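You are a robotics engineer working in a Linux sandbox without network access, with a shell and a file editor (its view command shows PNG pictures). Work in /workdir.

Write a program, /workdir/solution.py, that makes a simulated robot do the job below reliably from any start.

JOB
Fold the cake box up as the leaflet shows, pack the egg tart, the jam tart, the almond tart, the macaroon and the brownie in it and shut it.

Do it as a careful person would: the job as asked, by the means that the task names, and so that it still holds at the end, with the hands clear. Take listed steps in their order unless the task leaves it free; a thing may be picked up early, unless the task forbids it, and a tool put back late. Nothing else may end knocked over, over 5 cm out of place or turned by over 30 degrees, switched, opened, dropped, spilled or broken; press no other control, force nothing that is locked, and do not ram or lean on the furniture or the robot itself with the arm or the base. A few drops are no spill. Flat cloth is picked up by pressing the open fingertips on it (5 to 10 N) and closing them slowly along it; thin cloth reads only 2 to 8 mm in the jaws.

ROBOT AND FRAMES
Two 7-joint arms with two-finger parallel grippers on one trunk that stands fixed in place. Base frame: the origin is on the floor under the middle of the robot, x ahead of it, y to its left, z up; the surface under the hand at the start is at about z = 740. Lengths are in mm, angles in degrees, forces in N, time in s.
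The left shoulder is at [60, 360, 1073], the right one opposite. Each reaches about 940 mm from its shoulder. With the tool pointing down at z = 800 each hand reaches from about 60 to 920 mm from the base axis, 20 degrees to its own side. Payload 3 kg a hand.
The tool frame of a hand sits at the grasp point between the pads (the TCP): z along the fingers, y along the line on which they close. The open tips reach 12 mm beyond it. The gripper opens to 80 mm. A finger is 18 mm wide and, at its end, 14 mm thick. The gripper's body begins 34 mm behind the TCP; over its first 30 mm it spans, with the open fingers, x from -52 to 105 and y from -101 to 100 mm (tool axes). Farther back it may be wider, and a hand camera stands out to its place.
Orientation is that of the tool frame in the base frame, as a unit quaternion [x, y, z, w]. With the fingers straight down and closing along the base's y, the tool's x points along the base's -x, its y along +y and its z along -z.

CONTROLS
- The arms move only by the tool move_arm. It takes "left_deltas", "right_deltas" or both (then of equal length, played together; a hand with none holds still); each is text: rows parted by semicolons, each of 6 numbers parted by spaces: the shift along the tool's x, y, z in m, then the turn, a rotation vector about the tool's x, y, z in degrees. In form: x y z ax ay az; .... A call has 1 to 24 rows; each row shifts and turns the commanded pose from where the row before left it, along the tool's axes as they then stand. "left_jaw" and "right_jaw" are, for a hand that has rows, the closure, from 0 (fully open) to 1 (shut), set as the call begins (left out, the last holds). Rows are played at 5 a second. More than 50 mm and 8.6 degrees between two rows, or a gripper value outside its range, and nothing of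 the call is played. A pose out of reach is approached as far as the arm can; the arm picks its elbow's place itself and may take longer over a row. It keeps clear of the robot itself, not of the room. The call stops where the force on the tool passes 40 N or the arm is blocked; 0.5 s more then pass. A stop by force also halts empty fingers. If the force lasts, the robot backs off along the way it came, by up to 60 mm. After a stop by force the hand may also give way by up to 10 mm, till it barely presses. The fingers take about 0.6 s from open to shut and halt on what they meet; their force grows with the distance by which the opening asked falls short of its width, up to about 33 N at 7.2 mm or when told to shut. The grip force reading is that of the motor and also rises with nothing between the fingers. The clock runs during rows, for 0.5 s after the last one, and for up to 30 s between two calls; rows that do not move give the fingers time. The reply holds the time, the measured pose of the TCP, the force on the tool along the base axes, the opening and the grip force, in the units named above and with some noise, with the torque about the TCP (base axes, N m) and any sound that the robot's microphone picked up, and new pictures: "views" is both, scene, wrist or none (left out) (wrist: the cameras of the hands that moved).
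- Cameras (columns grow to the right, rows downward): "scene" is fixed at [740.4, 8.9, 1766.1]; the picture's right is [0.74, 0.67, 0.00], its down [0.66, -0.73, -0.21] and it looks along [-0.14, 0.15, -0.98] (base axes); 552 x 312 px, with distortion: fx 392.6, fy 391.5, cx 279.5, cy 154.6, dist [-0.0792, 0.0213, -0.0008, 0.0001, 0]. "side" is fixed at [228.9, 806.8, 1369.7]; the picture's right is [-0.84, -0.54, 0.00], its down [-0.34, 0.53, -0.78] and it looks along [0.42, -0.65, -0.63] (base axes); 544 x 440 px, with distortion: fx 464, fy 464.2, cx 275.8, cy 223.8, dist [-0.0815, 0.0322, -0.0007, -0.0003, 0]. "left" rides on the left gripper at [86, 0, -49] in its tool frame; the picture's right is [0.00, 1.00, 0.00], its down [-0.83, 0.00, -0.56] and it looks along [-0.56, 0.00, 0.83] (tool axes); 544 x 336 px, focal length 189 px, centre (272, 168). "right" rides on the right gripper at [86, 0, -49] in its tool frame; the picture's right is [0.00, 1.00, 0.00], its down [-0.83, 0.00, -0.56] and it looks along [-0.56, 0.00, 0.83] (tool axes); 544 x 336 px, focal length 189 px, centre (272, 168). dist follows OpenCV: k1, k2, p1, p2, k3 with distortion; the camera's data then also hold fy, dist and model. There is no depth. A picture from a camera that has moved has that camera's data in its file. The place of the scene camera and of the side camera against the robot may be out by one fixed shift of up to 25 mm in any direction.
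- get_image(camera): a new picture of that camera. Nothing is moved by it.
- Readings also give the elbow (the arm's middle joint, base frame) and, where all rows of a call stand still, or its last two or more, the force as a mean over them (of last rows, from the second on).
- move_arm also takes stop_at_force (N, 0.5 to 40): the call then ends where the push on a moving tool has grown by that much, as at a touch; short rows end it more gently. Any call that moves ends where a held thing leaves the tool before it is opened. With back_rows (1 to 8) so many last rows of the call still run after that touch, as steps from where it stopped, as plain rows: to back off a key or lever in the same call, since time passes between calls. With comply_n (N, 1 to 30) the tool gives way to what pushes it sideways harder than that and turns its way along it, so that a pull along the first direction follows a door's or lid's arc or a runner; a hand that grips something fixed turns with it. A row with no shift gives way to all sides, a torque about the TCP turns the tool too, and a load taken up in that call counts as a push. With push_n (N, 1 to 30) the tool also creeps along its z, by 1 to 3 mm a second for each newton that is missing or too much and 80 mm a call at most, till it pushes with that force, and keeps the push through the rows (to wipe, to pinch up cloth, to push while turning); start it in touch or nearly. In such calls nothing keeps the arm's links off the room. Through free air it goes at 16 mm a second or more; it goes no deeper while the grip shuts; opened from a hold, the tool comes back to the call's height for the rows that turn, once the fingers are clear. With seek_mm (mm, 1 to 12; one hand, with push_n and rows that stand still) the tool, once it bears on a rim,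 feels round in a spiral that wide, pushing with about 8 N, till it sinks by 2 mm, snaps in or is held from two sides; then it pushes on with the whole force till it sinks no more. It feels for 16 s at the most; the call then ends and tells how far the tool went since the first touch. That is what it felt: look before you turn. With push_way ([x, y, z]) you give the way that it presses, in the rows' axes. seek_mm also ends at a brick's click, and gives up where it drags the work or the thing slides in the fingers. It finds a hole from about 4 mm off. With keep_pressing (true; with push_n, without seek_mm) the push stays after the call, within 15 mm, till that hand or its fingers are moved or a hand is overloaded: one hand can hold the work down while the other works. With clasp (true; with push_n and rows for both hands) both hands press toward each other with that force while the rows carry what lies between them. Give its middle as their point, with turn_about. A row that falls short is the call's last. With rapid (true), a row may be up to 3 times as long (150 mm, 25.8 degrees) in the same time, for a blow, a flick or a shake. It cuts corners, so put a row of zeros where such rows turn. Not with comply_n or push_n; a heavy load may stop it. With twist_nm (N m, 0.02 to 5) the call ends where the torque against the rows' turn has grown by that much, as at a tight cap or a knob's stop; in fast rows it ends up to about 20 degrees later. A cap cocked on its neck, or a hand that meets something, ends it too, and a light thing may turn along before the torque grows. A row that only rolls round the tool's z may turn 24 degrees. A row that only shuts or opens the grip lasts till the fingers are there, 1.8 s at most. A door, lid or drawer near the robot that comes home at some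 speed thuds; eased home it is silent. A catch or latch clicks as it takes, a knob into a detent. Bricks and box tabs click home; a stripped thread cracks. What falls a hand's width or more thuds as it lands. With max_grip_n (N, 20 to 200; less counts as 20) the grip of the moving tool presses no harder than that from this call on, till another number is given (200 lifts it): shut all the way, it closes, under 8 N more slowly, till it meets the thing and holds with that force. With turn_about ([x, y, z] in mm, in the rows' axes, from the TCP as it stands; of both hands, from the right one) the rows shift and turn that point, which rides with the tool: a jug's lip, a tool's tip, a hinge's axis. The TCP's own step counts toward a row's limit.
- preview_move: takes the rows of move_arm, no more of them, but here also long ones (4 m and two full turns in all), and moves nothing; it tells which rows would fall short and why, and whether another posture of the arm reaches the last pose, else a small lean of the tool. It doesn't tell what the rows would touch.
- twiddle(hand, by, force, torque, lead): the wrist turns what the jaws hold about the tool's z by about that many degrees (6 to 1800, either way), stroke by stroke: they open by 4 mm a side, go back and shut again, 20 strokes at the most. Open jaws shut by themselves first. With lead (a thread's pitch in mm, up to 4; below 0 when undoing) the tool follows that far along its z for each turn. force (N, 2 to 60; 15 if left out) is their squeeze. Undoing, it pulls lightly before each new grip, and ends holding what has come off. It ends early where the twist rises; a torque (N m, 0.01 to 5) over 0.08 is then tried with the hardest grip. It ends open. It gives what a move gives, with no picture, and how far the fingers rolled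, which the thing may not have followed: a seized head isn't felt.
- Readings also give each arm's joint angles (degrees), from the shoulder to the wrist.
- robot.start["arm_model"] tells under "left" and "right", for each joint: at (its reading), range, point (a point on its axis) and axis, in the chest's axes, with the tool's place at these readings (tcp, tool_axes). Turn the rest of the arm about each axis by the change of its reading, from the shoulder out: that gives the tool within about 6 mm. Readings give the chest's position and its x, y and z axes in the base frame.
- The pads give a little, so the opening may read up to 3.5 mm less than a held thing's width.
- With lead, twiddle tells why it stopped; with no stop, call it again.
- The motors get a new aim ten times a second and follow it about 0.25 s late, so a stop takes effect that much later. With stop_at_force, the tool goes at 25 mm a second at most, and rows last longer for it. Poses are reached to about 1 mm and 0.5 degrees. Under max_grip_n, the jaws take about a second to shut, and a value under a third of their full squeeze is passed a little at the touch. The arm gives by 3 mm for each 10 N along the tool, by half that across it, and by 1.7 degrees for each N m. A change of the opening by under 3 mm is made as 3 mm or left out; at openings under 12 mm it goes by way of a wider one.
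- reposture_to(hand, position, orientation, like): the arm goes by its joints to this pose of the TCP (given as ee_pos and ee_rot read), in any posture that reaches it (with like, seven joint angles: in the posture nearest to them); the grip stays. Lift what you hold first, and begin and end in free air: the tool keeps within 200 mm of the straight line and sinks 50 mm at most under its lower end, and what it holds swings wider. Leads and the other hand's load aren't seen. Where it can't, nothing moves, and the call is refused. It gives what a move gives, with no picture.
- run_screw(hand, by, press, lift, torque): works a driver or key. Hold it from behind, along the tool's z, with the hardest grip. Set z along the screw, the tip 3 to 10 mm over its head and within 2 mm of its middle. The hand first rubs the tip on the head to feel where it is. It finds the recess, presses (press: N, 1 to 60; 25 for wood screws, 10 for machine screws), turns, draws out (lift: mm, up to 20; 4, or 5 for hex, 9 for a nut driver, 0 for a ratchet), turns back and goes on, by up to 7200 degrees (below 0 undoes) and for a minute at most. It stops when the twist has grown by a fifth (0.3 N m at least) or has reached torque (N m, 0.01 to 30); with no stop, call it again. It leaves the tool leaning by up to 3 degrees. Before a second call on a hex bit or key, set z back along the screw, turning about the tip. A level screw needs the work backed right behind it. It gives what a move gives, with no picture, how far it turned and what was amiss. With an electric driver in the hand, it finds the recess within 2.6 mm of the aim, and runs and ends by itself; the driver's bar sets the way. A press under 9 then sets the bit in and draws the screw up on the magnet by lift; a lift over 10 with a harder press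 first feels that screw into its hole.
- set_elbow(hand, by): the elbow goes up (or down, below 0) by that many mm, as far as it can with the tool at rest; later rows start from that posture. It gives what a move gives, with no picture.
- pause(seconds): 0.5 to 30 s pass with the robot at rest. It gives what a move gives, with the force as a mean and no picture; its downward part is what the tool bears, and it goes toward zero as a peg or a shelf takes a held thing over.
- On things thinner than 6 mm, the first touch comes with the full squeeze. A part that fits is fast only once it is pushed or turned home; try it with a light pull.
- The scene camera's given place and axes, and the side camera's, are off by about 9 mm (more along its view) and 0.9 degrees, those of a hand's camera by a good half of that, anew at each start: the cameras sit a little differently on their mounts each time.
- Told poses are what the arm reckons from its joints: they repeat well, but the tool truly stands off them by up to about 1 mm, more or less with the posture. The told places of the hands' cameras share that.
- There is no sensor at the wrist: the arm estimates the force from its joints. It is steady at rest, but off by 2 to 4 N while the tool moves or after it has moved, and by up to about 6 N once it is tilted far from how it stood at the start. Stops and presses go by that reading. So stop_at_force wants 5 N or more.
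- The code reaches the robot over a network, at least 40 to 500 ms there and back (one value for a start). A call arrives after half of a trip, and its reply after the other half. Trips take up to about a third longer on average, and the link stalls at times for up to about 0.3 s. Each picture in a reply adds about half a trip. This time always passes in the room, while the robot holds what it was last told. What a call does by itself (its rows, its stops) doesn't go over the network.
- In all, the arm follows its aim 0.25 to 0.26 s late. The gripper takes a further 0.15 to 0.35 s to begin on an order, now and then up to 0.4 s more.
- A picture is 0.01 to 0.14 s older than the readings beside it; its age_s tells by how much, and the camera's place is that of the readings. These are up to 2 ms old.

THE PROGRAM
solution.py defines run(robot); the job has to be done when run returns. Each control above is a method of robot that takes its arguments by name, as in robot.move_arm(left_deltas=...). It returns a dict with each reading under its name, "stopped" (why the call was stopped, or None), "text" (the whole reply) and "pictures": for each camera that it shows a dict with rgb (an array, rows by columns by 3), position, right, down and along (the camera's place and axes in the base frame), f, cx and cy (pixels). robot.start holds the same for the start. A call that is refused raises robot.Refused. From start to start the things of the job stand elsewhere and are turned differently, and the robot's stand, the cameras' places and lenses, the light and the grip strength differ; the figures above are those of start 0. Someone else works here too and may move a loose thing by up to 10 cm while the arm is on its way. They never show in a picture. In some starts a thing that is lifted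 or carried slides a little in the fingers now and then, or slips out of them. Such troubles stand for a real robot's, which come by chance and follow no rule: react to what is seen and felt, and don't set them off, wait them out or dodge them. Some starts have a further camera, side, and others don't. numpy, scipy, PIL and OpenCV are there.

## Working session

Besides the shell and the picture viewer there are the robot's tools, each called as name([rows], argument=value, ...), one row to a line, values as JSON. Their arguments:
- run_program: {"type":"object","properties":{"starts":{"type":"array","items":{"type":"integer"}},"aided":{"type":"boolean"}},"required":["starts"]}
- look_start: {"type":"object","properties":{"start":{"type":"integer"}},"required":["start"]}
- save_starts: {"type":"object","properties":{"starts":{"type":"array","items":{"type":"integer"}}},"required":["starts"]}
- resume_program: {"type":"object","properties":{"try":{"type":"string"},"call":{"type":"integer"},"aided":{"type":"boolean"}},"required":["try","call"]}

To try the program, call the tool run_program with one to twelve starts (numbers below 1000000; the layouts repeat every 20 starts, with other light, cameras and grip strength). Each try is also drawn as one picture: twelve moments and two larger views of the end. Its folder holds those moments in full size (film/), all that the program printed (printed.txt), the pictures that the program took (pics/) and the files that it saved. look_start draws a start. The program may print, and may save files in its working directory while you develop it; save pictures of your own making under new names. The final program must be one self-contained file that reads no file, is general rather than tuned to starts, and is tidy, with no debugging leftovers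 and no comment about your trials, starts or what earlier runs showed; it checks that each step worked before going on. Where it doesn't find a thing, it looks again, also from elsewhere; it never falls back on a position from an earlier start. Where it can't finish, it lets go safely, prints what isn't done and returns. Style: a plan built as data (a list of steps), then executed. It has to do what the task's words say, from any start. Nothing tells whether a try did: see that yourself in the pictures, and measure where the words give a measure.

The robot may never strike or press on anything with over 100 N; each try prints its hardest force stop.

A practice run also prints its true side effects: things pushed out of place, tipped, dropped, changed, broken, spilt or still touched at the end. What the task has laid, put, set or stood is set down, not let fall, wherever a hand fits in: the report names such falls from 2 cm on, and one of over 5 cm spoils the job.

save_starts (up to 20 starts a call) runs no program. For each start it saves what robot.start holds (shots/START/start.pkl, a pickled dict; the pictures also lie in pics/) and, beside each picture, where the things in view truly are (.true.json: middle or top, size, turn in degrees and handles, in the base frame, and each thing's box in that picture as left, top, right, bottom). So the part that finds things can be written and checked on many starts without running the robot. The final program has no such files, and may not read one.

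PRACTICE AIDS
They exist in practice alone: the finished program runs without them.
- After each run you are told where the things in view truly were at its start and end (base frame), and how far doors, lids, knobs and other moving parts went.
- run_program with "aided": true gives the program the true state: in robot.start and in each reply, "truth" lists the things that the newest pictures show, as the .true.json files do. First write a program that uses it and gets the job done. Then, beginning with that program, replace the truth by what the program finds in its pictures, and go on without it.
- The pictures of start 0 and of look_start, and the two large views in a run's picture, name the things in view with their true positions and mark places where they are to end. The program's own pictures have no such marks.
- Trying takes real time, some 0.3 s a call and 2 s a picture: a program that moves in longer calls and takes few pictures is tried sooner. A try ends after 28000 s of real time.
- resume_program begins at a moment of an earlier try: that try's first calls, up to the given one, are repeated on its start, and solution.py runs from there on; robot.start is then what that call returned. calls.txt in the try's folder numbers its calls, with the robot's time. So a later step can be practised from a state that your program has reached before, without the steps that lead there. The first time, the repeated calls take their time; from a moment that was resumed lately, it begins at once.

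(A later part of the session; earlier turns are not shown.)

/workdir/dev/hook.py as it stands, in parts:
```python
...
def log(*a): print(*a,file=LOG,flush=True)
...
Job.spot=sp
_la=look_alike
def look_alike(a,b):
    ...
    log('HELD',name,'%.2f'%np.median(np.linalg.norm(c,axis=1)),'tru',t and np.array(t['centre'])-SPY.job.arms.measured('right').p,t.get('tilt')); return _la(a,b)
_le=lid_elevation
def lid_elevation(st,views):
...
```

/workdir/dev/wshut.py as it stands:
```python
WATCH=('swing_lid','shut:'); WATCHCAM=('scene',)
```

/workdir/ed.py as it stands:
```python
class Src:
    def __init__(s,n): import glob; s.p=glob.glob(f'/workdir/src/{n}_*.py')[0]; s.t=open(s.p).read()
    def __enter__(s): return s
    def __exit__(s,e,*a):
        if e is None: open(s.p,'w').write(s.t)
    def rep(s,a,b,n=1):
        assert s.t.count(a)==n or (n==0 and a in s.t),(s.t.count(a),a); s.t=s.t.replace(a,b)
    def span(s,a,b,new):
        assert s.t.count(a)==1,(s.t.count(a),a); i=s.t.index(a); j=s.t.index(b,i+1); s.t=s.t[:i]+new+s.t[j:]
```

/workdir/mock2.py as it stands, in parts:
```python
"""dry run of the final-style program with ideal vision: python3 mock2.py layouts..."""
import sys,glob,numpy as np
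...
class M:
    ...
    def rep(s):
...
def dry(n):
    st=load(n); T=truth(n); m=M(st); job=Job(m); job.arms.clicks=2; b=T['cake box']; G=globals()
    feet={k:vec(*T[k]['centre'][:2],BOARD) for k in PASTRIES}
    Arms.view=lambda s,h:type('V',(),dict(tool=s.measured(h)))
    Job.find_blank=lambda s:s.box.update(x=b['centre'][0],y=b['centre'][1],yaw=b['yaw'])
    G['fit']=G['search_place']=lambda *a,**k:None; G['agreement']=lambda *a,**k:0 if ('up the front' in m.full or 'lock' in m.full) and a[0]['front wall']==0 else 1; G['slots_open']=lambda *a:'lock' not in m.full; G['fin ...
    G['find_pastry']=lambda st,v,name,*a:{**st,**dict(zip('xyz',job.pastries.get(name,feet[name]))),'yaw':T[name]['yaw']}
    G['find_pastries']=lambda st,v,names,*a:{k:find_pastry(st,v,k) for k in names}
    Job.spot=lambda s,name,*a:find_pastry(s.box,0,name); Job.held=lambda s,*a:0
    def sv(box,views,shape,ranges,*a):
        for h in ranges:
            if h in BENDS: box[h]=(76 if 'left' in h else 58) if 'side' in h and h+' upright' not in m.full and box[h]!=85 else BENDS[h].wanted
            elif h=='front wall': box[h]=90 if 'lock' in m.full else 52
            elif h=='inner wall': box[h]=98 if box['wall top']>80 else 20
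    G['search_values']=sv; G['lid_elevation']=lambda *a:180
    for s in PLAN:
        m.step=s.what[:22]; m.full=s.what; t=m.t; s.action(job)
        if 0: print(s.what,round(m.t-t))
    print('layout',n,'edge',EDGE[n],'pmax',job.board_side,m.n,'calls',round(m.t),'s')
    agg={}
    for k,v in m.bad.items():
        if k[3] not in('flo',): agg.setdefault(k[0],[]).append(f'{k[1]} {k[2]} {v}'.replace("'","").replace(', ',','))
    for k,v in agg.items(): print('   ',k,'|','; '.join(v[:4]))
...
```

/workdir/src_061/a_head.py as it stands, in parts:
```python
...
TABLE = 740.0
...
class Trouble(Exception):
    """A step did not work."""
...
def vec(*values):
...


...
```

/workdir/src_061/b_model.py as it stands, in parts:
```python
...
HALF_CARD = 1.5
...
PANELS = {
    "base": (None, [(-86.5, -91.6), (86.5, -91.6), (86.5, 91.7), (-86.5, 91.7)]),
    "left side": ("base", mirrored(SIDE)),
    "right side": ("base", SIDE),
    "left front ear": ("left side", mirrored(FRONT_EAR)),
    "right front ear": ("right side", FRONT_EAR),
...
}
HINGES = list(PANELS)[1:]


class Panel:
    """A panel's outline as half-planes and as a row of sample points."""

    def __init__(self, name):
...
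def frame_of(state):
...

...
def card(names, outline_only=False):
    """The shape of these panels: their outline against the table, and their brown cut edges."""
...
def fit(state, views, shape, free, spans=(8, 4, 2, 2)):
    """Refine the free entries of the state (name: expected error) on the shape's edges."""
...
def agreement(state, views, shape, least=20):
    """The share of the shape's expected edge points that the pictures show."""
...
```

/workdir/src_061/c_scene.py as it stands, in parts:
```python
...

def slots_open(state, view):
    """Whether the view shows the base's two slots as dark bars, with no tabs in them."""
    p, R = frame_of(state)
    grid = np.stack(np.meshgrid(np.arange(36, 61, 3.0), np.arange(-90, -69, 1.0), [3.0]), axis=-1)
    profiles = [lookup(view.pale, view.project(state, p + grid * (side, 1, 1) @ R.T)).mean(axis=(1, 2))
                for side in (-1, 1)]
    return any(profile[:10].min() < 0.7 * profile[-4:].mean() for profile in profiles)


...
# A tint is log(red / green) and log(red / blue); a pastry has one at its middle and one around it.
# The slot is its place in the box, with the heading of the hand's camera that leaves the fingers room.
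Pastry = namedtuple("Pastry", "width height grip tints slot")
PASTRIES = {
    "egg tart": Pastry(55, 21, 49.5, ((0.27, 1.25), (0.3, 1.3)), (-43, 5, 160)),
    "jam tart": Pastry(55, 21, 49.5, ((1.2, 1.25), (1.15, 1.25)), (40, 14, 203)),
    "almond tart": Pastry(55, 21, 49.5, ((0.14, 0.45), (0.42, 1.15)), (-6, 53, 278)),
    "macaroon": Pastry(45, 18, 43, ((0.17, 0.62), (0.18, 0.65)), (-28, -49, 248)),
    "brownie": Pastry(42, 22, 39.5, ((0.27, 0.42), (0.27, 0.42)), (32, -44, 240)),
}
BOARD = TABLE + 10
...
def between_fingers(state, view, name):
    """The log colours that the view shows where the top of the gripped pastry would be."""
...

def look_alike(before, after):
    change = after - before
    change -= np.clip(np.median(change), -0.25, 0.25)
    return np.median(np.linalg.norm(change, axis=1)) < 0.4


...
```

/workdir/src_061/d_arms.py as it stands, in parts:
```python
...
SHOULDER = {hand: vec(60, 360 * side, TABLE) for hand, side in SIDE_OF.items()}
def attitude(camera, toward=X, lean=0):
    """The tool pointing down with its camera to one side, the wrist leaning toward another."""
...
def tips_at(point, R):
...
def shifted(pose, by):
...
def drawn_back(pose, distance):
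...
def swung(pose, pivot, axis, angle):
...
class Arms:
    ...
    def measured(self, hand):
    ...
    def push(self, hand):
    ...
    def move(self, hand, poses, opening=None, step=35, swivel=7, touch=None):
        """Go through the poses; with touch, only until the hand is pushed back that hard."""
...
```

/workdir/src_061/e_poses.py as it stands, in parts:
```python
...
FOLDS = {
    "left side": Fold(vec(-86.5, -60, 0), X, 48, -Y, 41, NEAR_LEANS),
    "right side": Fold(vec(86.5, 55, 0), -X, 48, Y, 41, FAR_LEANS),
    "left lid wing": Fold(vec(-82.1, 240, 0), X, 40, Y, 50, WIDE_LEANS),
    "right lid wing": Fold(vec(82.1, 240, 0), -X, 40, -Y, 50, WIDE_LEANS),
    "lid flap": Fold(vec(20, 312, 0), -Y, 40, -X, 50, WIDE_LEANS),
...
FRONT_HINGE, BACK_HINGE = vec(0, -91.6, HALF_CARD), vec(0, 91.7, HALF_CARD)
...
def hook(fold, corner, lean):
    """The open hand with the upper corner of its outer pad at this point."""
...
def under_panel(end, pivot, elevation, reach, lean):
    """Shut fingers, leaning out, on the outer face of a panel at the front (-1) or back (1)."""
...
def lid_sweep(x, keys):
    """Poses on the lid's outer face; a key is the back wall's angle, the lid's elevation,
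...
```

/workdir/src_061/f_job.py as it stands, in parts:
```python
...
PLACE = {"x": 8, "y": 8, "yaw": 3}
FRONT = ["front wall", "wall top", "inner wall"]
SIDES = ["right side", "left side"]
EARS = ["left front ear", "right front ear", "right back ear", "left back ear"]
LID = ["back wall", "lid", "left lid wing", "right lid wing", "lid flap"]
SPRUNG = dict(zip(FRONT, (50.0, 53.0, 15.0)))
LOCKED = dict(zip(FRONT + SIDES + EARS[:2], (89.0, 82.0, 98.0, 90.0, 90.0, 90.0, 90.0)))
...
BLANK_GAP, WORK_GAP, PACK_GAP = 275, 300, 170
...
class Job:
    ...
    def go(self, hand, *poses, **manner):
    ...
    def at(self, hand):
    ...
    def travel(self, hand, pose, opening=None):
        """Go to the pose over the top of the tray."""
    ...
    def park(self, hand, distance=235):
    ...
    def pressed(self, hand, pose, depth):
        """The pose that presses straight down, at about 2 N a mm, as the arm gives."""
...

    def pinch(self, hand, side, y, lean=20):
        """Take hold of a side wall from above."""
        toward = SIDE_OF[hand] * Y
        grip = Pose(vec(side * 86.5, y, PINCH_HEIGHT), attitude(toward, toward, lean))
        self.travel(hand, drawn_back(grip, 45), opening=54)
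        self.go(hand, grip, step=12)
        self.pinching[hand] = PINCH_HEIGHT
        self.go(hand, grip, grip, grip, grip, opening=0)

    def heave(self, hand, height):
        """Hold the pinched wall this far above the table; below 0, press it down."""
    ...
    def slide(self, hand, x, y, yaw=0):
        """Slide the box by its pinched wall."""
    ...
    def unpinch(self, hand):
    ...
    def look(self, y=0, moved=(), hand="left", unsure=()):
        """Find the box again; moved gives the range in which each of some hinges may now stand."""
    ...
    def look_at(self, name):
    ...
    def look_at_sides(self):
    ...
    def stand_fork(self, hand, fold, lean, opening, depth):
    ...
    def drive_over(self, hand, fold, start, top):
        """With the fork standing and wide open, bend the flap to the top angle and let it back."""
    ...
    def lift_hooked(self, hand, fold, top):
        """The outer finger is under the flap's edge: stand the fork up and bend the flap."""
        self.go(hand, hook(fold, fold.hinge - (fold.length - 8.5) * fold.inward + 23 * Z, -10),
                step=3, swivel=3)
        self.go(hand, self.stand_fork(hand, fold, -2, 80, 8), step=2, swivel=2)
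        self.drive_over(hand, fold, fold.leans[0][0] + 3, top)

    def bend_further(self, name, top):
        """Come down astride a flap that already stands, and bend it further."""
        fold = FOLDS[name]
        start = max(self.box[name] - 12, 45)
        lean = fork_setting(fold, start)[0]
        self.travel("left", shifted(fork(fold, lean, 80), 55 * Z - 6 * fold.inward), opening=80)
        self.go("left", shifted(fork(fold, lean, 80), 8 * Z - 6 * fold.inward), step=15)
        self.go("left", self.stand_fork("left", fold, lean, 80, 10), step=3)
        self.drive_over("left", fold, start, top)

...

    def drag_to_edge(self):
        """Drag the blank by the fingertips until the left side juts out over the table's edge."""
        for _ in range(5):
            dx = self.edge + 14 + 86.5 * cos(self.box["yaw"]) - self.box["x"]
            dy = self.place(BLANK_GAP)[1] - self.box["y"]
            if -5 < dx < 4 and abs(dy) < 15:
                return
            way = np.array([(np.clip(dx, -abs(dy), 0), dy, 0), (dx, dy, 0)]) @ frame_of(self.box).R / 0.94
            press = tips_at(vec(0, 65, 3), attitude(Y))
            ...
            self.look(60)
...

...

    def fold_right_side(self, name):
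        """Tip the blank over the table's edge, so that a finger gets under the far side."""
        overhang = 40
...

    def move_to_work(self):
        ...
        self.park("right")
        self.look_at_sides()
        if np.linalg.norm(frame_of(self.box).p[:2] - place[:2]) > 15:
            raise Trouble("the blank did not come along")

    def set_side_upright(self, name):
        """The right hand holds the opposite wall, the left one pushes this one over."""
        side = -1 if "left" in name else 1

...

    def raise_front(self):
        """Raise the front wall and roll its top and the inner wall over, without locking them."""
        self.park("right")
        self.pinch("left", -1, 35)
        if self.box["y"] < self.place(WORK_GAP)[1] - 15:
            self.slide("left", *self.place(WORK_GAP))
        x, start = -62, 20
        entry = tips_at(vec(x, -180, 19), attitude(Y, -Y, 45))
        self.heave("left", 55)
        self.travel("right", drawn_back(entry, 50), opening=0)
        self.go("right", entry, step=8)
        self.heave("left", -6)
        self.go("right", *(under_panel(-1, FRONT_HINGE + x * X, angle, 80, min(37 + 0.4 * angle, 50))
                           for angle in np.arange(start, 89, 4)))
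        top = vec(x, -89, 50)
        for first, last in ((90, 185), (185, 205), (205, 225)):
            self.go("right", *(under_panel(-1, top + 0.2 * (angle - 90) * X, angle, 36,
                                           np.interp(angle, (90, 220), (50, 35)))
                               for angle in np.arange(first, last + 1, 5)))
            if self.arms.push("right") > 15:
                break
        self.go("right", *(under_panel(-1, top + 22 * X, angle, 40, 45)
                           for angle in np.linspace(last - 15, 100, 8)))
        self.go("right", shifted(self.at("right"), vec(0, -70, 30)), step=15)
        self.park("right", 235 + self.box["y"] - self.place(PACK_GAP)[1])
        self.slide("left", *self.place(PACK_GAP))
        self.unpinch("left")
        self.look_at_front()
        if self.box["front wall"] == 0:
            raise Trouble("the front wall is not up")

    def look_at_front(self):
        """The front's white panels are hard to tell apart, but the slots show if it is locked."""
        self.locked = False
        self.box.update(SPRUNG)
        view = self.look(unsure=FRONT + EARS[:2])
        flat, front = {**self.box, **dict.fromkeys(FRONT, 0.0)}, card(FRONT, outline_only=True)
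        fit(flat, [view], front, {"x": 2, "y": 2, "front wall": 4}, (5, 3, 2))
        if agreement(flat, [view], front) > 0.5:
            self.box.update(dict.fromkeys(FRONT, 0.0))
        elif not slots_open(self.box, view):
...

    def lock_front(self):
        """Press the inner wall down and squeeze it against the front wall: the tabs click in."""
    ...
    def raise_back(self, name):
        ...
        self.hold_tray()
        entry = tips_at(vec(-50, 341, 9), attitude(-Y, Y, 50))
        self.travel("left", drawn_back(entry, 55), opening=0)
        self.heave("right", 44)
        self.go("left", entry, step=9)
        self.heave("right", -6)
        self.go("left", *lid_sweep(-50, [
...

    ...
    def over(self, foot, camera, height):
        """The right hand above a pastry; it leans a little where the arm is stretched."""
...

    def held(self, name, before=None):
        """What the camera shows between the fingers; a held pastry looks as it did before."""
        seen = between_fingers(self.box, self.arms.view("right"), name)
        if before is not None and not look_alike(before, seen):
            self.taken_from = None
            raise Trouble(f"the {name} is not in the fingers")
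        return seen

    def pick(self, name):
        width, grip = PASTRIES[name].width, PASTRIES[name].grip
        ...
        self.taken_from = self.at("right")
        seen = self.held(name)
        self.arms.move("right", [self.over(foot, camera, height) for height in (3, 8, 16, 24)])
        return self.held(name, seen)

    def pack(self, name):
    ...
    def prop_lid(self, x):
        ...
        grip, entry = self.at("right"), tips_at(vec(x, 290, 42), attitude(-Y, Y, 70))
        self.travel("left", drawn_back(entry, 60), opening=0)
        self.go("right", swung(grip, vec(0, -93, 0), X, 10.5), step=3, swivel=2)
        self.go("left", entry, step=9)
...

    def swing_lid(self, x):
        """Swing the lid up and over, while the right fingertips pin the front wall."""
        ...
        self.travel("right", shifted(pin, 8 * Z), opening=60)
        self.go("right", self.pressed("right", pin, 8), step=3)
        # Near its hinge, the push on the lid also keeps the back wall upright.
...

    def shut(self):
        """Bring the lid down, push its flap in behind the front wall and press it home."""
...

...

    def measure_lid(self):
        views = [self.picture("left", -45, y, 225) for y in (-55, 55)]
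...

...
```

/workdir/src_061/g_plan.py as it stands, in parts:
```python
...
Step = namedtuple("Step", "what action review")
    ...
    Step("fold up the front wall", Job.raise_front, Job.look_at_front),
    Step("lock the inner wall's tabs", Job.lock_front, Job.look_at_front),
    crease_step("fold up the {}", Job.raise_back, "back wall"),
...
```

```bash
cd /workdir && for d in runs/061_start{1,3,11,19}; do echo "$d"; grep HELD $d/log.txt | sed 's/HELD //; s/  */ /g' | paste - - | cut -c1-150; done; grep -h "PRINT" runs/061_start3/log.txt | cut -c1-140
```

```text
runs/061_start1
egg tart 0.04 tru [ 0.1 0. -12. ] 0	egg tart 0.25 tru [ -0.5 -0.4 -11.5] 0
jam tart 0.04 tru [ 0.8 0.4 -10.3] 0	jam tart 0.23 tru [ 1.1 0.5 -10.8] 0
almond tart 0.03 tru [ -0.5 3. -12.1] 0	almond tart 0.12 tru [ -0.8 2.8 -12. ] 0
macaroon 0.02 tru [ 0. 1.5 -10.6] 0	macaroon 0.05 tru [-0.3 0.8 -9.9] 0
brownie 0.04 tru [ 0.1 2. -10.3] 0	brownie 0.14 tru [ -0.2 2.2 -10.5] 0
runs/061_start3
egg tart 0.02 tru [ 0.9 0.6 -10.4] 0	egg tart 0.14 tru [ 0.7 -0.2 -11.5] 1
jam tart 0.04 tru [ 4. 2.3 -11.1] 0	jam tart 0.12 tru [ 3.1 1.8 -11.2] 0
almond tart 0.03 tru [-0.1 2.4 -9.5] 0	almond tart 0.10 tru [ -0.3 1.6 -10.3] 0
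macaroon 0.02 tru [ 0.5 0.8 -8.7] 0	macaroon 0.04 tru [ 0.7 1.2 -8.9] 0
brownie 0.03 tru [ 1.7 1.9 -11.5] 0	brownie 0.39 tru [ 0.6 2.5 -11.4] 0
runs/061_start11
egg tart 0.03 tru [ -0.7 1.2 -10. ] 0	egg tart 0.18 tru [ -1.7 0.9 -10.3] 0
jam tart 0.08 tru [ 0.4 1.2 -9.5] 0	jam tart 0.30 tru [ 0. -0.1 -10.7] 0
almond tart 0.03 tru [ -0.2 1.6 -10.4] 0	almond tart 0.10 tru [ -0.7 2.4 -10.1] 1
macaroon 0.02 tru [-0.1 0.7 -9.3] 0	macaroon 0.05 tru [ -0.6 0.7 -10.2] 0
brownie 0.02 tru [ -1.1 0.3 -11.1] 0	brownie 0.09 tru [ -1. -1.5 -10.8] 6
runs/061_start19
egg tart 0.04 tru [ 1.5 0.1 -11.5] 1	egg tart 0.14 tru [ 0.8 0. -11.6] 1
jam tart 0.05 tru [ 1.7 1.1 -9.6] 0	jam tart 0.17 tru [ 1.3 1.3 -9.8] 1
almond tart 0.04 tru [ 0.7 -0.6 -9.5] 0	almond tart 0.12 tru [ 0.3 -1.2 -8.8] 0
macaroon 0.01 tru [ 0.4 0.3 -9.7] 0	macaroon 0.03 tru [-0.5 0. -9.8] 0
brownie 0.04 tru [ 1.6 0.5 -10.1] 0	brownie 0.18 tru [ 0.2 1.5 -10.1] 0
PRINT Could not set the left side upright: the left side springs back to 76 degrees
PRINT Could not fold up the back wall: the back wall is not up
PRINT Could not shut the lid: the left arm stopped: stopped in row 6 (left hand): the force on the tool passed its limit at 47 N (the readin
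PRINT Could not shut the lid: the left arm stopped: stopped in row 14 (left hand): the force on the tool passed its limit at 51 N (the readi
PRINT Could not shut the lid: the left arm stopped: stopped in row 14 (left hand): the force on the tool passed its limit at 52 N (the readi
PRINT Could not shut the lid: the left arm stopped: stopped in row 13 (left hand): the force on the tool passed its limit at 54 N (the readi
PRINT FAILED at step 22 call 708
```

```bash
cd /workdir && python3 - <<'E'
from ed import Src
with Src('c') as s:
    s.rep('''# The slot is its place in the box, with the heading of the hand's camera that leaves the fingers room.
Pastry = namedtuple("Pastry", "width height grip tints slot")
PASTRIES = {
    "egg tart": Pastry(55, 21, 49.5, ((0.27, 1.25), (0.3, 1.3)), (-43, 5, 160)),
    "jam tart": Pastry(55, 21, 49.5, ((1.2, 1.25), (1.15, 1.25)), (40, 14, 203)),
    "almond tart": Pastry(55, 21, 49.5, ((0.14, 0.45), (0.42, 1.15)), (-6, 53, 278)),
    "macaroon": Pastry(45, 18, 43, ((0.17, 0.62), (0.18, 0.65)), (-28, -49, 248)),
    "brownie": Pastry(42, 22, 39.5, ((0.27, 0.42), (0.27, 0.42)), (32, -44, 240)),
}''','''# The sheen is how much its looks may change as it is turned in the light.
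# The slot is its place in the box, with the heading of the hand's camera that leaves the fingers room.
Pastry = namedtuple("Pastry", "width height grip tints sheen slot")
PASTRIES = {
    "egg tart": Pastry(55, 21, 49.5, ((0.27, 1.25), (0.3, 1.3)), 0.6, (-43, 5, 160)),
    "jam tart": Pastry(55, 21, 49.5, ((1.2, 1.25), (1.15, 1.25)), 0.7, (40, 14, 203)),
    "almond tart": Pastry(55, 21, 49.5, ((0.14, 0.45), (0.42, 1.15)), 0.45, (-6, 53, 278)),
    "macaroon": Pastry(45, 18, 43, ((0.17, 0.62), (0.18, 0.65)), 0.3, (-28, -49, 248)),
    "brownie": Pastry(42, 22, 39.5, ((0.27, 0.42), (0.27, 0.42)), 0.9, (32, -44, 240)),
}''')
    s.rep('''def look_alike(before, after):
    change = after - before
    change -= np.clip(np.median(change), -0.25, 0.25)
    return np.median(np.linalg.norm(change, axis=1)) < 0.4''','''def difference(before, after):
    """How unlike two sets of log colours are, allowing for a change of exposure."""
    change = after - before
    change -= np.clip(np.median(change), -0.25, 0.25)
    return np.median(np.linalg.norm(change, axis=1))''')
    s.rep('''def slots_open(state, view):''','''def front_lies_flat(state, view):
    flat, front = {**state, **dict.fromkeys(FRONT, 0.0)}, card(FRONT, outline_only=True)
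    fit(flat, [view], front, {"x": 2, "y": 2, "front wall": 4}, (5, 3, 2))
    return agreement(flat, [view], front) > 0.6


def slots_open(state, view):''')
with Src('b') as s:
    s.rep('''HINGES = list(PANELS)[1:]
''','''HINGES = list(PANELS)[1:]
SIDES = ["right side", "left side"]
EARS = ["left front ear", "right front ear", "right back ear", "left back ear"]
FRONT = ["front wall", "wall top", "inner wall"]
LID = ["back wall", "lid", "left lid wing", "right lid wing", "lid flap"]
''')
with Src('f') as s:
    s.rep('''FRONT = ["front wall", "wall top", "inner wall"]
SIDES = ["right side", "left side"]
EARS = ["left front ear", "right front ear", "right back ear", "left back ear"]
LID = ["back wall", "lid", "left lid wing", "right lid wing", "lid flap"]
''','')
    s.rep('''    def pinch(self, hand, side, y, lean=20):''','''    def bear_down(self, hand, pose):
        """Come slowly to press on something; the jolt of the first touch may stop the arm once."""
        try:
            self.go(hand, pose, step=1.6, swivel=2)
        except Trouble:
            self.go(hand, pose, step=0.8, swivel=1)

    def pinch(self, hand, side, y, lean=20):''')
    s.rep('''        self.go(hand, self.stand_fork(hand, fold, -2, 80, 8), step=2, swivel=2)''','''        self.bear_down(hand, self.stand_fork(hand, fold, -2, 80, 8))''')
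    s.rep('''        self.go("left", self.stand_fork("left", fold, lean, 80, 10), step=3)''','''        self.bear_down("left", self.stand_fork("left", fold, lean, 80, 10))''')
    s.span('''    def drag_to_edge(self):''','''    def fold_right_side''','''    def drag_to_edge(self, point):
        """Drag the blank by the fingertips until this point of it is just short of the table's edge."""
        for _ in range(5):
            p, R = frame_of(self.box)
            dx = self.edge + 14 - 9 * abs(R[0, 1]) - (p + R @ point)[0]
            dy = self.place(BLANK_GAP)[1] - p[1]
            if -5 < dx < 4 and abs(dy) < 15:
                return
            way = np.array([(np.clip(dx, -abs(dy), 0), dy, 0), (dx, dy, 0)]) @ R / 0.94
            press = tips_at(vec(0, 65, 2 * HALF_CARD - 5), attitude(Y))
            self.travel("left", shifted(press, 13 * Z), opening=0)
            self.bear_down("left", press)
            self.go("left", *(shifted(press, each) for each in way), step=10)
            self.go("left", shifted(self.at("left"), 20 * Z), step=7)
            self.box.update(x=p[0] + dx, y=p[1] + dy)
            self.look(60)
        raise Trouble("the blank does not follow the fingers")

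    def fold_left_side(self, name):
        """Let the side jut out over the table's edge and hook it from below."""
        if self.box[name] > 50:
            return
        hand, other, fold = "right", "left", FOLDS[name]
        if np.linalg.norm(vec(self.edge + 100, self.place(BLANK_GAP)[1], TABLE) - SHOULDER[hand]) > 820:
            hand, other, fold = other, hand, fold._replace(hinge=fold.hinge * X, camera=Y)
        self.drag_to_edge(fold.hinge)
        rim = fold.hinge - fold.length * fold.inward - 5.5 * Z
        self.park(other)
        self.travel(hand, shifted(hook(fold, rim - 9 * X, -20), 30 * Z), opening=80)
        self.go(hand, hook(fold, rim - 9 * X, -20), hook(fold, rim + 7 * X, -20), step=7)
        for lean in (-19, -2):
            self.bear_down(hand, self.stand_fork(hand, fold, lean, 80, 10))
        self.drive_over(hand, fold, 23, fold.leans[-1][0])
        self.park("right")
        self.look_at(name)
        if self.box[name] < 55:
            raise Trouble("the left side is not up")

''')
    s.span('''    def raise_front(self):''','''    def lock_front''','''    def raise_front(self):
        """Raise the front wall and roll its top and the inner wall over, without locking them."""
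        x, R = -62, attitude(Y, -Y, 45)
        self.park("right")
        self.pinch("left", -1, 35)
        self.slide("left", *self.place(WORK_GAP)[:2])
        self.heave("left", 65)
        self.travel("right", tips_at(vec(x, -218, 54), R), opening=0)
        self.go("right", tips_at(vec(x, -203, 30), R), tips_at(vec(x, -182, 19), R), step=8)
        self.heave("left", -6)
        self.go("right", *(under_panel(-1, FRONT_HINGE + x * X, angle, 80, min(37 + 0.4 * angle, 50))
                           for angle in np.arange(20, 89, 4)))
        top = vec(x, -89, 50)
        for first, last in ((90, 185), (185, 205), (205, 225)):
            self.go("right", *(under_panel(-1, top + 0.2 * (angle - 90) * X, angle, 36,
                                           np.interp(angle, (90, 220), (50, 35)))
                               for angle in np.arange(first, last + 1, 5)))
            if self.arms.push("right") > 15:
                break
        self.go("right", *(under_panel(-1, top + 22 * X, angle, 40, 45)
                           for angle in np.linspace(last - 15, 100, 8)))
        self.go("right", shifted(self.at("right"), vec(0, -70, 30)), step=15)
        self.park("right")
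        self.unpinch("left")
        view = self.look_at_front()
        if front_lies_flat(self.box, view):
            raise Trouble("the front wall is not up")

    def look_at_front(self):
        """The front's white panels are hard to tell apart, but the slots show if it is locked."""
        self.locked = False
        self.box.update(SPRUNG)
        view = self.look(unsure=FRONT + EARS[:2])
        if not slots_open(self.box, view):
            self.locked = True
            self.box.update(LOCKED)
        return view

    def move_to_pastries(self):
        place = self.place(PACK_GAP)
        self.park("right", 235 + self.box["y"] - place[1])
        self.pinch("left", -1, 35)
        self.slide("left", *place)
        self.unpinch("left")
        self.look_at_front()
        self.check_place(place)

''')
    s.rep('''        self.look_at_sides()
        if np.linalg.norm(frame_of(self.box).p[:2] - place[:2]) > 15:
            raise Trouble("the blank did not come along")
''','''        self.look_at_sides()
        self.check_place(place)

    def check_place(self, place):
        if np.linalg.norm(frame_of(self.box).p[:2] - place[:2]) > 15:
            raise Trouble("the box did not come along")
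''')
    s.rep('''        entry = tips_at(vec(-50, 341, 9), attitude(-Y, Y, 50))
        self.travel("left", drawn_back(entry, 55), opening=0)
        self.heave("right", 44)
        self.go("left", entry, step=9)
''','''        entry = tips_at(vec(-50, 341, 9), attitude(-Y, Y, 50))
        self.travel("left", shifted(entry, vec(0, 42, 30)), opening=0)
        self.heave("right", 54)
        self.go("left", shifted(entry, vec(0, 25, 5)), entry, step=9)
''')
    s.span('''    def held(self, name, before=None):''','''    def pick(self''','''    def check_held(self, name, before, tolerance):
        """A pastry that is still held looks as it did before, between the fingers."""
        seen = between_fingers(self.box, self.arms.view("right"), name)
        if difference(before, seen) > tolerance:
            self.taken_from = None
            raise Trouble(f"the {name} is not in the fingers")

''')
    s.rep('''        seen = self.held(name)
        self.arms.move("right", [self.over(foot, camera, height) for height in (3, 8, 16, 24)])
        return self.held(name, seen)
''','''        seen = between_fingers(self.box, self.arms.view("right"), name)
        self.arms.move("right", [self.over(foot, camera, height) for height in (3, 8, 16, 24)])
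        self.check_held(name, seen, 0.3)
        return seen
''')
    s.rep('''        self.held(name, seen)
        self.go("right", shifted(down, 35''','''        self.check_held(name, seen, PASTRIES[name].sheen)
        self.go("right", shifted(down, 35''')
    s.rep('''        self.travel("left", drawn_back(entry, 60), opening=0)
        self.go("right", swung(grip, vec(0, -93''','''        self.travel("left", shifted(entry, vec(0, 56, 6)), opening=0)
        self.go("right", swung(grip, vec(0, -93''')
    s.rep('''        self.go("right", self.pressed("right", pin, 8), step=3)''','''        self.bear_down("right", self.pressed("right", pin, 8))''')
    s.span('''    def shut(self):''','''    def measure_lid''','''    def tuck_flap(self, x):
        """Push the flap back until the lid comes down without the flap's edge bearing on the wall."""
        R = attitude(-Y, -Y, 30)

        def corner_at(y, z):
            return tips_at(vec(0, y, z) + 9 * R[:, 0], R)
        self.go("right", corner_at(-170, 70), opening=0)
        self.go("left", *lid_sweep(x, [(90, 155, 110, 44), (90, 163, 110, 42)]), opening=0)
        free = self.arms.push("left")
        self.go("right", corner_at(-112, 78))
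        self.go("right", corner_at(-100, 78), corner_at(-74, 65), step=4)
        self.go("left", *lid_sweep(x, [(90, 163, 110, 42), (90, 169, 110, 40)]), step=2)
        for y in (-68, -62, -56):
            if self.arms.push("left") < free + 7:
                break
            self.go("right", *[corner_at(y, 64)] * 2, step=2)
        jammed = self.arms.push("left") > free + 7
        self.go("right", corner_at(-90, 66), step=4)
        self.go("right", corner_at(-170, 90))
        if jammed:
            raise Trouble("the flap does not go in behind the front wall")

    def shut(self):
        """Bring the lid down, tuck its flap in and press it home."""
        x = -12
        if self.box["back wall"] + self.box["lid"] < 120:
            self.swing_lid(x)
        self.tuck_flap(x)
        self.go("left", *lid_sweep(x, [(90, 169, 110, 40), (90, 181, 110, 40)]), step=3, touch=18)
        self.go("left", *(shifted(self.at("left"), z * Z) for z in (3, 6, 12, 25, 50)))
        self.park("right")
        self.measure_lid()
        if self.box["back wall"] + self.box["lid"] < 177:
            raise Trouble("the lid is not shut")

''')
with Src('g') as s:
    s.rep('''    Step("lock the inner wall's tabs"''','''    Step("slide the tray next to the pastries", Job.move_to_pastries, Job.look_at_front),
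    Step("lock the inner wall's tabs"''')
t=open('dev/hook.py').read()
i=t.index('_la=look_alike'); j=t.index('_le=lid_elevation')
t=t[:i]+'''_la=difference
def difference(a,b):
    r=_la(a,b); name=sys._getframe(1).f_locals['name']; t=SPY.seen.get(name,{})
    log('HELD',name,'%.2f'%r,'tru',t and np.array(t['centre'])-SPY.job.arms.measured('right').p,t.get('tilt')); return r
_ff=front_lies_flat
def front_lies_flat(st,view):
    flat, front = {**st, **dict.fromkeys(FRONT, 0.0)}, card(FRONT, outline_only=True)
    fit(flat, [view], front, {"x": 2, "y": 2, "front wall": 4}, (5, 3, 2))
    log('FLAT %.2f'%agreement(flat,[view],front)); return _ff(st,view)
'''+t[j:]
open('dev/hook.py','w').write(t)
t=open('mock2.py').read()
t=t.replace("Job.held=lambda s,*a:0","G['between_fingers']=G['difference']=lambda *a:0; G['front_lies_flat']=lambda *a:False")
t=t.replace("G['agreement']=lambda *a,**k:0 if ('up the front' in m.full or 'lock' in m.full) and a[0]['front wall']==0 else 1","G['agreement']=lambda *a,**k:1")
open('mock2.py','w').write(t)
open('dev/wshut.py','w').write("WATCH=('swing_lid','shut:','tuck_flap'); WATCHCAM=('scene',)\n")
E
python3 mock2.py 0 1 2 3 4 5 6 7 8 9 10 11 12 13 14 15 16 17 18 19 2>&1 | cut -c1-230
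```

```text
layout 0 edge 391 pmax -35.0 446 calls 897 s
    find the blank, the ta | l picture:855 lim4j7
    fold up the front wall | r raise_front:1159 clear(13,l5,l6)
layout 1 edge 441 pmax -26.0 446 calls 896 s
    fold up the front wall | r raise_front:1159 clear(24,l5,l6)
layout 2 edge 341 pmax -38.0 445 calls 892 s
    fold up the front wall | r raise_front:1159 clear(22,l5,l6)
    fold the left lid wing | l hook_lid_flap:1273 lim2j4; l hook_lid_flap:1278 lim4j4
layout 3 edge 391 pmax -88.0 445 calls 893 s
    find the blank, the ta | l picture:855 lim4j7
layout 4 edge 441 pmax -125.0 446 calls 902 s
    find the blank, the ta | l picture:855 lim0j7
layout 5 edge 441 pmax 12.0 446 calls 894 s
    fold up the front wall | r raise_front:1159 clear(21,l5,l6)
layout 6 edge 391 pmax -44.0 445 calls 898 s
    find the blank, the ta | l picture:855 lim1j7
    fold up the left side | l park:781 lim4j4; l picture:855 lim4j4
    fold up the front wall | r raise_front:1159 clear(15,l5,l6)
layout 7 edge 494 pmax -78.0 445 calls 897 s
layout 8 edge 391 pmax -185.0 444 calls 897 s
layout 9 edge 494 pmax -33.0 445 calls 892 s
    fold up the front wall | r raise_front:1159 clear(24,l5,l6)
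layout 10 edge 494 pmax -188.0 444 calls 896 s
layout 11 edge 494 pmax 12.0 444 calls 891 s
layout 12 edge 341 pmax -14.0 445 calls 896 s
    fold up the left side | l park:781 lim2j4; l picture:855 lim3j4
    fold up the right side | l drive_over:977 lim4j6; l drive_over:979 lim4j6
    fold up the front wall | r raise_front:1159 clear(17,l5,l6)
    fold the left lid wing | l hook_lid_flap:1273 lim2j4
layout 13 edge 341 pmax -76.0 445 calls 897 s
    fold up the front wall | r raise_front:1159 clear(22,l5,l6)
    fold the left lid wing | l hook_lid_flap:1273 lim3j4
layout 14 edge 391 pmax -170.0 444 calls 899 s
    find the blank, the ta | l picture:855 lim1j7
layout 15 edge 391 pmax -30.0 446 calls 894 s
    fold up the front wall | r raise_front:1159 clear(24,l5,l6)
layout 16 edge 441 pmax -138.0 445 calls 896 s
layout 17 edge 391 pmax -133.0 445 calls 897 s
layout 18 edge 494 pmax -123.0 445 calls 895 s
layout 19 edge 391 pmax -186.0 444 calls 898 s
```

```bash
cd /workdir && ./build exp=wshut
```

```text
(no output)
```

run_program(starts=[11,2,5,4], aided=true)

```text
start 11: the program ran to its end; ended at 1290 s after 704 calls; force stops 0; side effects: sweet brownie broken; picture: runs/063_start11/film.png
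truly, at the start (base frame, mm): cake box middle [726.0, 272.0, 741.0], turned -3.0 degrees; egg tart middle [615.0, 12.0, 761.0], turned -90.0 degrees; cake box inside top [726.0, 274.0, 743.0], turned -3.0 degrees; jam tart middle [615.0, -72.0, 761.0], turned -86.0 degrees; almond tart middle [700.0, 12.0, 761.0], turned -82.0 degrees; macaroon middle [700.0, -72.0, 762.0], turned -78.0 degrees; brownie middle [785.0, -30.0, 761.0], turned -74.0 degrees; cake box left side middle [615.0, 279.0, 741.0], turned to 0.0 degrees (shut 90.0, open 0.0); cake box left back ear middle [622.0, 394.0, 741.0], turned to 0.0 degrees (shut 90.0, open 0.0); cake box left front ear middle [609.0, 161.0, 741.0], turned to -0.0 degrees (shut 90.0, open 0.0); cake box back wall middle [732.0, 388.0, 741.0], turned to -0.0 degrees (shut 90.0, open 0.0); cake box front wall middle [719.0, 157.0, 741.0], turned to -0.0 degrees (shut 90.0, open 0.0); brown pastry board middle [700.0, -30.0, 745.0], turned -90.0 degrees; red napkin middle [668.0, -427.0, 768.0], its own corners [[647.0, -397.0, 741.0], [666.0, -551.0, 741.0], [764.0, -363.0, 767.0], [682.0, -278.0, 749.0]], 21% lying open; cake box wall top middle [717.0, 129.0, 741.0], turned to -0.0 degrees (shut 90.0, open 0.0); cake box inner wall middle [716.0, 103.0, 741.0], turned to 0.0 degrees (shut 90.0, open 0.0)
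truly, at the end (base frame, mm): cake box middle [597.0, 191.0, 741.0], turned -1.0 degrees; egg tart middle [555.0, 191.0, 754.0], turned -143.0 degrees; cake box inside top [597.0, 192.0, 743.0], turned -1.0 degrees; jam tart middle [640.0, 199.0, 754.0], turned -84.0 degrees; almond tart middle [593.0, 241.0, 754.0], turned -85.0 degrees; macaroon middle [569.0, 135.0, 755.0], turned -82.0 degrees; brownie middle [628.0, 139.0, 752.0], turned -31.0 degrees; cake box wall top middle [594.0, 102.0, 790.0], turned to 87.1 degrees (shut 90.0, open 0.0); cake box back wall middle [599.0, 283.0, 766.0], turned to 87.2 degrees (shut 90.0, open 0.0); brown pastry board middle [700.0, -30.0, 745.0], turned -90.0 degrees; cake box front wall middle [594.0, 99.0, 766.0], turned to 89.4 degrees (shut 90.0, open 0.0); cake box lid flap middle [595.0, 110.0, 777.0], turned to 88.6 degrees (shut 90.0, open 0.0); cake box left back ear middle [539.0, 281.0, 766.0], turned to 89.4 degrees (shut 90.0, open 0.0); cake box right back ear middle [659.0, 278.0, 766.0], turned to 89.4 degrees (shut 90.0, open 0.0); cake box inner wall middle [595.0, 106.0, 766.0], turned to 92.1 degrees (shut 90.0, open 0.0); cake box right front ear middle [652.0, 101.0, 766.0], turned to 89.6 degrees (shut 90.0, open 0.0)
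truly, parts that move: cake box left side turns from 90 (shut) to 0 (open) degrees: 0 at the start, 0 to 144.5 on the way, 89.7 at the end; cake box left back ear turns from 90 (shut) to 0 (open) degrees: 0 at the start, -14 to 172 on the way, 89.4 at the end; cake box left front ear turns from 90 (shut) to 0 (open) degrees: -0 at the start, -13.9 to 160.2 on the way, 89.6 at the end; cake box back wall turns from 90 (shut) to 0 (open) degrees: -0 at the start, -0.3 to 90.5 on the way, 87.2 at the end; cake box front wall turns from 90 (shut) to 0 (open) degrees: -0 at the start, -0 to 90.7 on the way, 89.4 at the end; cake box wall top turns from 90 (shut) to 0 (open) degrees: -0 at the start, -0 to 97.5 on the way, 87.1 at the end; cake box inner wall turns from 90 (shut) to 0 (open) degrees: 0 at the start, 0 to 108.3 on the way, 92.1 at the end; cake box right front ear turns from 90 (shut) to 0 (open) degrees: -0 at the start, -10.5 to 159.3 on the way, 89.6 at the end
Could not shut the lid: the lid is not shut
Could not shut the lid: the lid is not shut
Could not shut the lid: the lid is not shut
done, calls 704

start 2: the program ran to its end; ended at 1105 s after 591 calls; force stops 1, the hardest at 40 N; side effects: none; picture: runs/063_start2/film.png
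truly, at the start (base frame, mm): cake box middle [520.0, 210.0, 741.0], turned -7.0 degrees; egg tart middle [499.0, -38.0, 761.0], turned -91.0 degrees; cake box inside top [520.0, 211.0, 743.0], turned -7.0 degrees; jam tart middle [497.0, -122.0, 761.0], turned -87.0 degrees; almond tart middle [584.0, -39.0, 761.0], turned -83.0 degrees; macaroon middle [582.0, -123.0, 762.0], turned -79.0 degrees; brownie middle [668.0, -82.0, 761.0], turned -75.0 degrees; cake box right side middle [630.0, 196.0, 741.0], turned to 0.0 degrees (shut 90.0, open 0.0); cake box back wall middle [535.0, 325.0, 741.0], turned to -0.0 degrees (shut 90.0, open 0.0); cake box right back ear middle [644.0, 310.0, 741.0], turned to 0.0 degrees (shut 90.0, open 0.0); blue saucer middle [670.0, -300.0, 758.0], turned -90.0 degrees; cake box front wall middle [505.0, 95.0, 741.0], turned to -0.0 degrees (shut 90.0, open 0.0); cake box left side middle [410.0, 224.0, 741.0], turned to 0.0 degrees (shut 90.0, open 0.0); cake box right front ear middle [614.0, 79.0, 741.0], turned to -0.0 degrees (shut 90.0, open 0.0); cake box left back ear middle [425.0, 338.0, 741.0], turned to 0.0 degrees (shut 90.0, open 0.0); cake box wall top middle [502.0, 68.0, 741.0], turned to -0.0 degrees (shut 90.0, open 0.0)
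truly, at the end (base frame, mm): cake box middle [512.0, 144.0, 741.0], turned 0.0 degrees; egg tart middle [470.0, 146.0, 754.0], turned -79.0 degrees; cake box inside top [512.0, 146.0, 743.0], turned 0.0 degrees; jam tart middle [555.0, 157.0, 754.0], turned -83.0 degrees; almond tart middle [506.0, 196.0, 754.0], turned -85.0 degrees; macaroon middle [486.0, 92.0, 755.0], turned -80.0 degrees; brownie middle [546.0, 97.0, 754.0], turned -30.0 degrees; brown pastry board middle [583.0, -81.0, 745.0], turned -91.0 degrees; cake box back wall middle [512.0, 237.0, 766.0], turned to 87.5 degrees (shut 90.0, open 0.0); cake box wall top middle [513.0, 56.0, 790.0], turned to 84.4 degrees (shut 90.0, open 0.0); cake box right back ear middle [572.0, 233.0, 766.0], turned to 89.7 degrees (shut 90.0, open 0.0); cake box left back ear middle [452.0, 232.0, 766.0], turned to 89.4 degrees (shut 90.0, open 0.0); cake box front wall middle [513.0, 53.0, 766.0], turned to 89.4 degrees (shut 90.0, open 0.0); cake box inner wall middle [513.0, 60.0, 767.0], turned to 94.7 degrees (shut 90.0, open 0.0); cake box lid flap middle [513.0, 64.0, 767.0], turned to 86.2 degrees (shut 90.0, open 0.0); cake box left front ear middle [456.0, 56.0, 766.0], turned to 89.6 degrees (shut 90.0, open 0.0)
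truly, parts that move: cake box right side turns from 90 (shut) to 0 (open) degrees: 0 at the start, 0 to 143.1 on the way, 88.8 at the end; cake box back wall turns from 90 (shut) to 0 (open) degrees: -0 at the start, -0.2 to 90.5 on the way, 87.5 at the end; cake box right back ear turns from 90 (shut) to 0 (open) degrees: 0 at the start, -11.2 to 172 on the way, 89.7 at the end; cake box front wall turns from 90 (shut) to 0 (open) degrees: -0 at the start, -0 to 90.8 on the way, 89.4 at the end; cake box left side turns from 90 (shut) to 0 (open) degrees: 0 at the start, 0 to 145.4 on the way, 89.6 at the end; cake box right front ear turns from 90 (shut) to 0 (open) degrees: -0 at the start, -11.1 to 158 on the way, 89.6 at the end; cake box left back ear turns from 90 (shut) to 0 (open) degrees: 0 at the start, -16.1 to 170.6 on the way, 89.4 at the end; cake box wall top turns from 90 (shut) to 0 (open) degrees: -0 at the start, -0 to 97.9 on the way, 84.4 at the end
Could not pack the almond tart: the almond tart is not in the fingers
done, calls 591

start 5: the program ran to its end; ended at 954 s after 579 calls; force stops 0; side effects: none; picture: runs/063_start5/film.png
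truly, at the start (base frame, mm): cake box middle [649.0, 260.0, 741.0], turned -9.0 degrees; egg tart middle [565.0, 12.0, 761.0], turned -90.0 degrees; cake box inside top [650.0, 262.0, 743.0], turned -9.0 degrees; jam tart middle [565.0, -72.0, 761.0], turned -86.0 degrees; almond tart middle [650.0, 12.0, 761.0], turned -82.0 degrees; macaroon middle [650.0, -72.0, 762.0], turned -78.0 degrees; brownie middle [735.0, -30.0, 761.0], turned -74.0 degrees; cake box left side middle [540.0, 277.0, 741.0], turned to 0.0 degrees (shut 90.0, open 0.0); blue saucer middle [770.0, -250.0, 758.0], turned -90.0 degrees; brown pastry board middle [650.0, -30.0, 745.0], turned -90.0 degrees; cake box left front ear middle [522.0, 161.0, 741.0], turned to -0.0 degrees (shut 90.0, open 0.0); red napkin middle [618.0, -427.0, 768.0], its own corners [[597.0, -397.0, 741.0], [616.0, -551.0, 741.0], [714.0, -363.0, 767.0], [632.0, -278.0, 749.0]], 21% lying open; cake box left back ear middle [557.0, 391.0, 741.0], turned to 0.0 degrees (shut 90.0, open 0.0); cake box front wall middle [632.0, 146.0, 741.0], turned to -0.0 degrees (shut 90.0, open 0.0); cake box wall top middle [628.0, 118.0, 741.0], turned to -0.0 degrees (shut 90.0, open 0.0); cake box back wall middle [667.0, 374.0, 741.0], turned to -0.0 degrees (shut 90.0, open 0.0)
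truly, at the end (base frame, mm): cake box middle [571.0, 199.0, 741.0], turned 1.0 degrees; egg tart middle [529.0, 202.0, 754.0], turned -140.0 degrees; cake box inside top [571.0, 201.0, 743.0], turned 1.0 degrees; jam tart middle [612.0, 213.0, 754.0], turned -82.0 degrees; almond tart middle [566.0, 253.0, 754.0], turned -84.0 degrees; macaroon middle [544.0, 147.0, 755.0], turned -80.0 degrees; brownie middle [604.0, 153.0, 754.0], turned -30.0 degrees; brown pastry board middle [650.0, -30.0, 745.0], turned -90.0 degrees; cake box back wall middle [570.0, 292.0, 766.0], turned to 87.4 degrees (shut 90.0, open 0.0); cake box wall top middle [572.0, 111.0, 790.0], turned to 87.4 degrees (shut 90.0, open 0.0); cake box left back ear middle [511.0, 287.0, 766.0], turned to 89.4 degrees (shut 90.0, open 0.0); cake box right back ear middle [630.0, 288.0, 766.0], turned to 89.5 degrees (shut 90.0, open 0.0); cake box front wall middle [572.0, 107.0, 766.0], turned to 89.4 degrees (shut 90.0, open 0.0); cake box inner wall middle [572.0, 115.0, 766.0], turned to 91.7 degrees (shut 90.0, open 0.0); cake box lid flap middle [572.0, 119.0, 767.0], turned to 86.2 degrees (shut 90.0, open 0.0); cake box left front ear middle [515.0, 110.0, 766.0], turned to 89.6 degrees (shut 90.0, open 0.0)
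truly, parts that move: cake box left side turns from 90 (shut) to 0 (open) degrees: 0 at the start, 0 to 145.3 on the way, 89.8 at the end; cake box left front ear turns from 90 (shut) to 0 (open) degrees: -0 at the start, -16.2 to 161 on the way, 89.6 at the end; cake box left back ear turns from 90 (shut) to 0 (open) degrees: 0 at the start, -16.4 to 170.3 on the way, 89.4 at the end; cake box front wall turns from 90 (shut) to 0 (open) degrees: -0 at the start, -0 to 91 on the way, 89.4 at the end; cake box wall top turns from 90 (shut) to 0 (open) degrees: -0 at the start, -0 to 96.8 on the way, 87.4 at the end; cake box back wall turns from 90 (shut) to 0 (open) degrees: -0 at the start, -0.3 to 90.5 on the way, 87.4 at the end; cake box inner wall turns from 90 (shut) to 0 (open) degrees: 0 at the start, 0 to 108 on the way, 91.7 at the end; cake box right front ear turns from 90 (shut) to 0 (open) degrees: -0 at the start, -10.9 to 158.1 on the way, 89.6 at the end
done, calls 579

start 4: the program ran to its end; ended at 1126 s after 612 calls; force stops 0; side effects: none; picture: runs/063_start4/film.png
truly, at the start (base frame, mm): cake box middle [695.0, 115.0, 741.0], turned 24.0 degrees; egg tart middle [579.0, -125.0, 761.0], turned -97.0 degrees; cake box inside top [694.0, 117.0, 743.0], turned 24.0 degrees; jam tart middle [569.0, -209.0, 761.0], turned -93.0 degrees; almond tart middle [663.0, -135.0, 761.0], turned -89.0 degrees; macaroon middle [653.0, -219.0, 762.0], turned -85.0 degrees; brownie middle [743.0, -187.0, 761.0], turned -81.0 degrees; cake box left back ear middle [548.0, 177.0, 741.0], turned to 0.0 degrees (shut 90.0, open 0.0); cake box left side middle [593.0, 71.0, 741.0], turned to 0.0 degrees (shut 90.0, open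 0.0); cake box back wall middle [649.0, 221.0, 741.0], turned to -0.0 degrees (shut 90.0, open 0.0); cake box left lid wing middle [511.0, 285.0, 741.0], turned to 0.0 degrees (shut 90.0, open 0.0); cake box lid middle [604.0, 323.0, 741.0], turned to 0.0 degrees (shut 90.0, open 0.0); cake box left front ear middle [640.0, -37.0, 741.0], turned to -0.0 degrees (shut 90.0, open 0.0); brown pastry board middle [658.0, -177.0, 745.0], turned -97.0 degrees; cake box front wall middle [741.0, 9.0, 741.0], turned to -0.0 degrees (shut 90.0, open 0.0); cake box right back ear middle [750.0, 265.0, 741.0], turned to 0.0 degrees (shut 90.0, open 0.0)
truly, at the end (base frame, mm): cake box middle [596.0, 129.0, 741.0], turned 1.0 degrees; egg tart middle [555.0, 133.0, 754.0], turned -76.0 degrees; cake box inside top [596.0, 131.0, 743.0], turned 1.0 degrees; jam tart middle [639.0, 144.0, 754.0], turned -89.0 degrees; almond tart middle [589.0, 185.0, 754.0], turned -89.0 degrees; macaroon middle [569.0, 78.0, 755.0], turned -86.0 degrees; brownie middle [630.0, 85.0, 754.0], turned -119.0 degrees; brown pastry board middle [658.0, -177.0, 745.0], turned -97.0 degrees; cake box back wall middle [595.0, 222.0, 766.0], turned to 87.5 degrees (shut 90.0, open 0.0); cake box wall top middle [597.0, 41.0, 790.0], turned to 85.3 degrees (shut 90.0, open 0.0); cake box right back ear middle [655.0, 218.0, 766.0], turned to 89.5 degrees (shut 90.0, open 0.0); cake box left back ear middle [536.0, 217.0, 766.0], turned to 89.4 degrees (shut 90.0, open 0.0); cake box front wall middle [597.0, 38.0, 766.0], turned to 89.4 degrees (shut 90.0, open 0.0); cake box inner wall middle [597.0, 45.0, 766.0], turned to 93.9 degrees (shut 90.0, open 0.0); cake box lid flap middle [597.0, 49.0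, 766.0], turned to 85.9 degrees (shut 90.0, open 0.0); cake box left front ear middle [540.0, 40.0, 766.0], turned to 89.6 degrees (shut 90.0, open 0.0)
truly, parts that move: cake box left back ear turns from 90 (shut) to 0 (open) degrees: 0 at the start, -16.4 to 172 on the way, 89.4 at the end; cake box left side turns from 90 (shut) to 0 (open) degrees: 0 at the start, 0 to 145.3 on the way, 89.9 at the end; cake box back wall turns from 90 (shut) to 0 (open) degrees: -0 at the start, -0.1 to 90.5 on the way, 87.5 at the end; cake box left lid wing turns from 90 (shut) to 0 (open) degrees: 0 at the start, 0 to 157.8 on the way, 89.7 at the end; cake box lid turns from 90 (shut) to 0 (open) degrees: 0 at the start, -4.7 to 93.8 on the way, 93.8 at the end; cake box left front ear turns from 90 (shut) to 0 (open) degrees: -0 at the start, -16.2 to 159.2 on the way, 89.6 at the end; cake box front wall turns from 90 (shut) to 0 (open) degrees: -0 at the start, -0 to 91 on the way, 89.4 at the end; cake box right back ear turns from 90 (shut) to 0 (open) degrees: 0 at the start, -10.3 to 170.6 on the way, 89.5 at the end
done, calls 612
```

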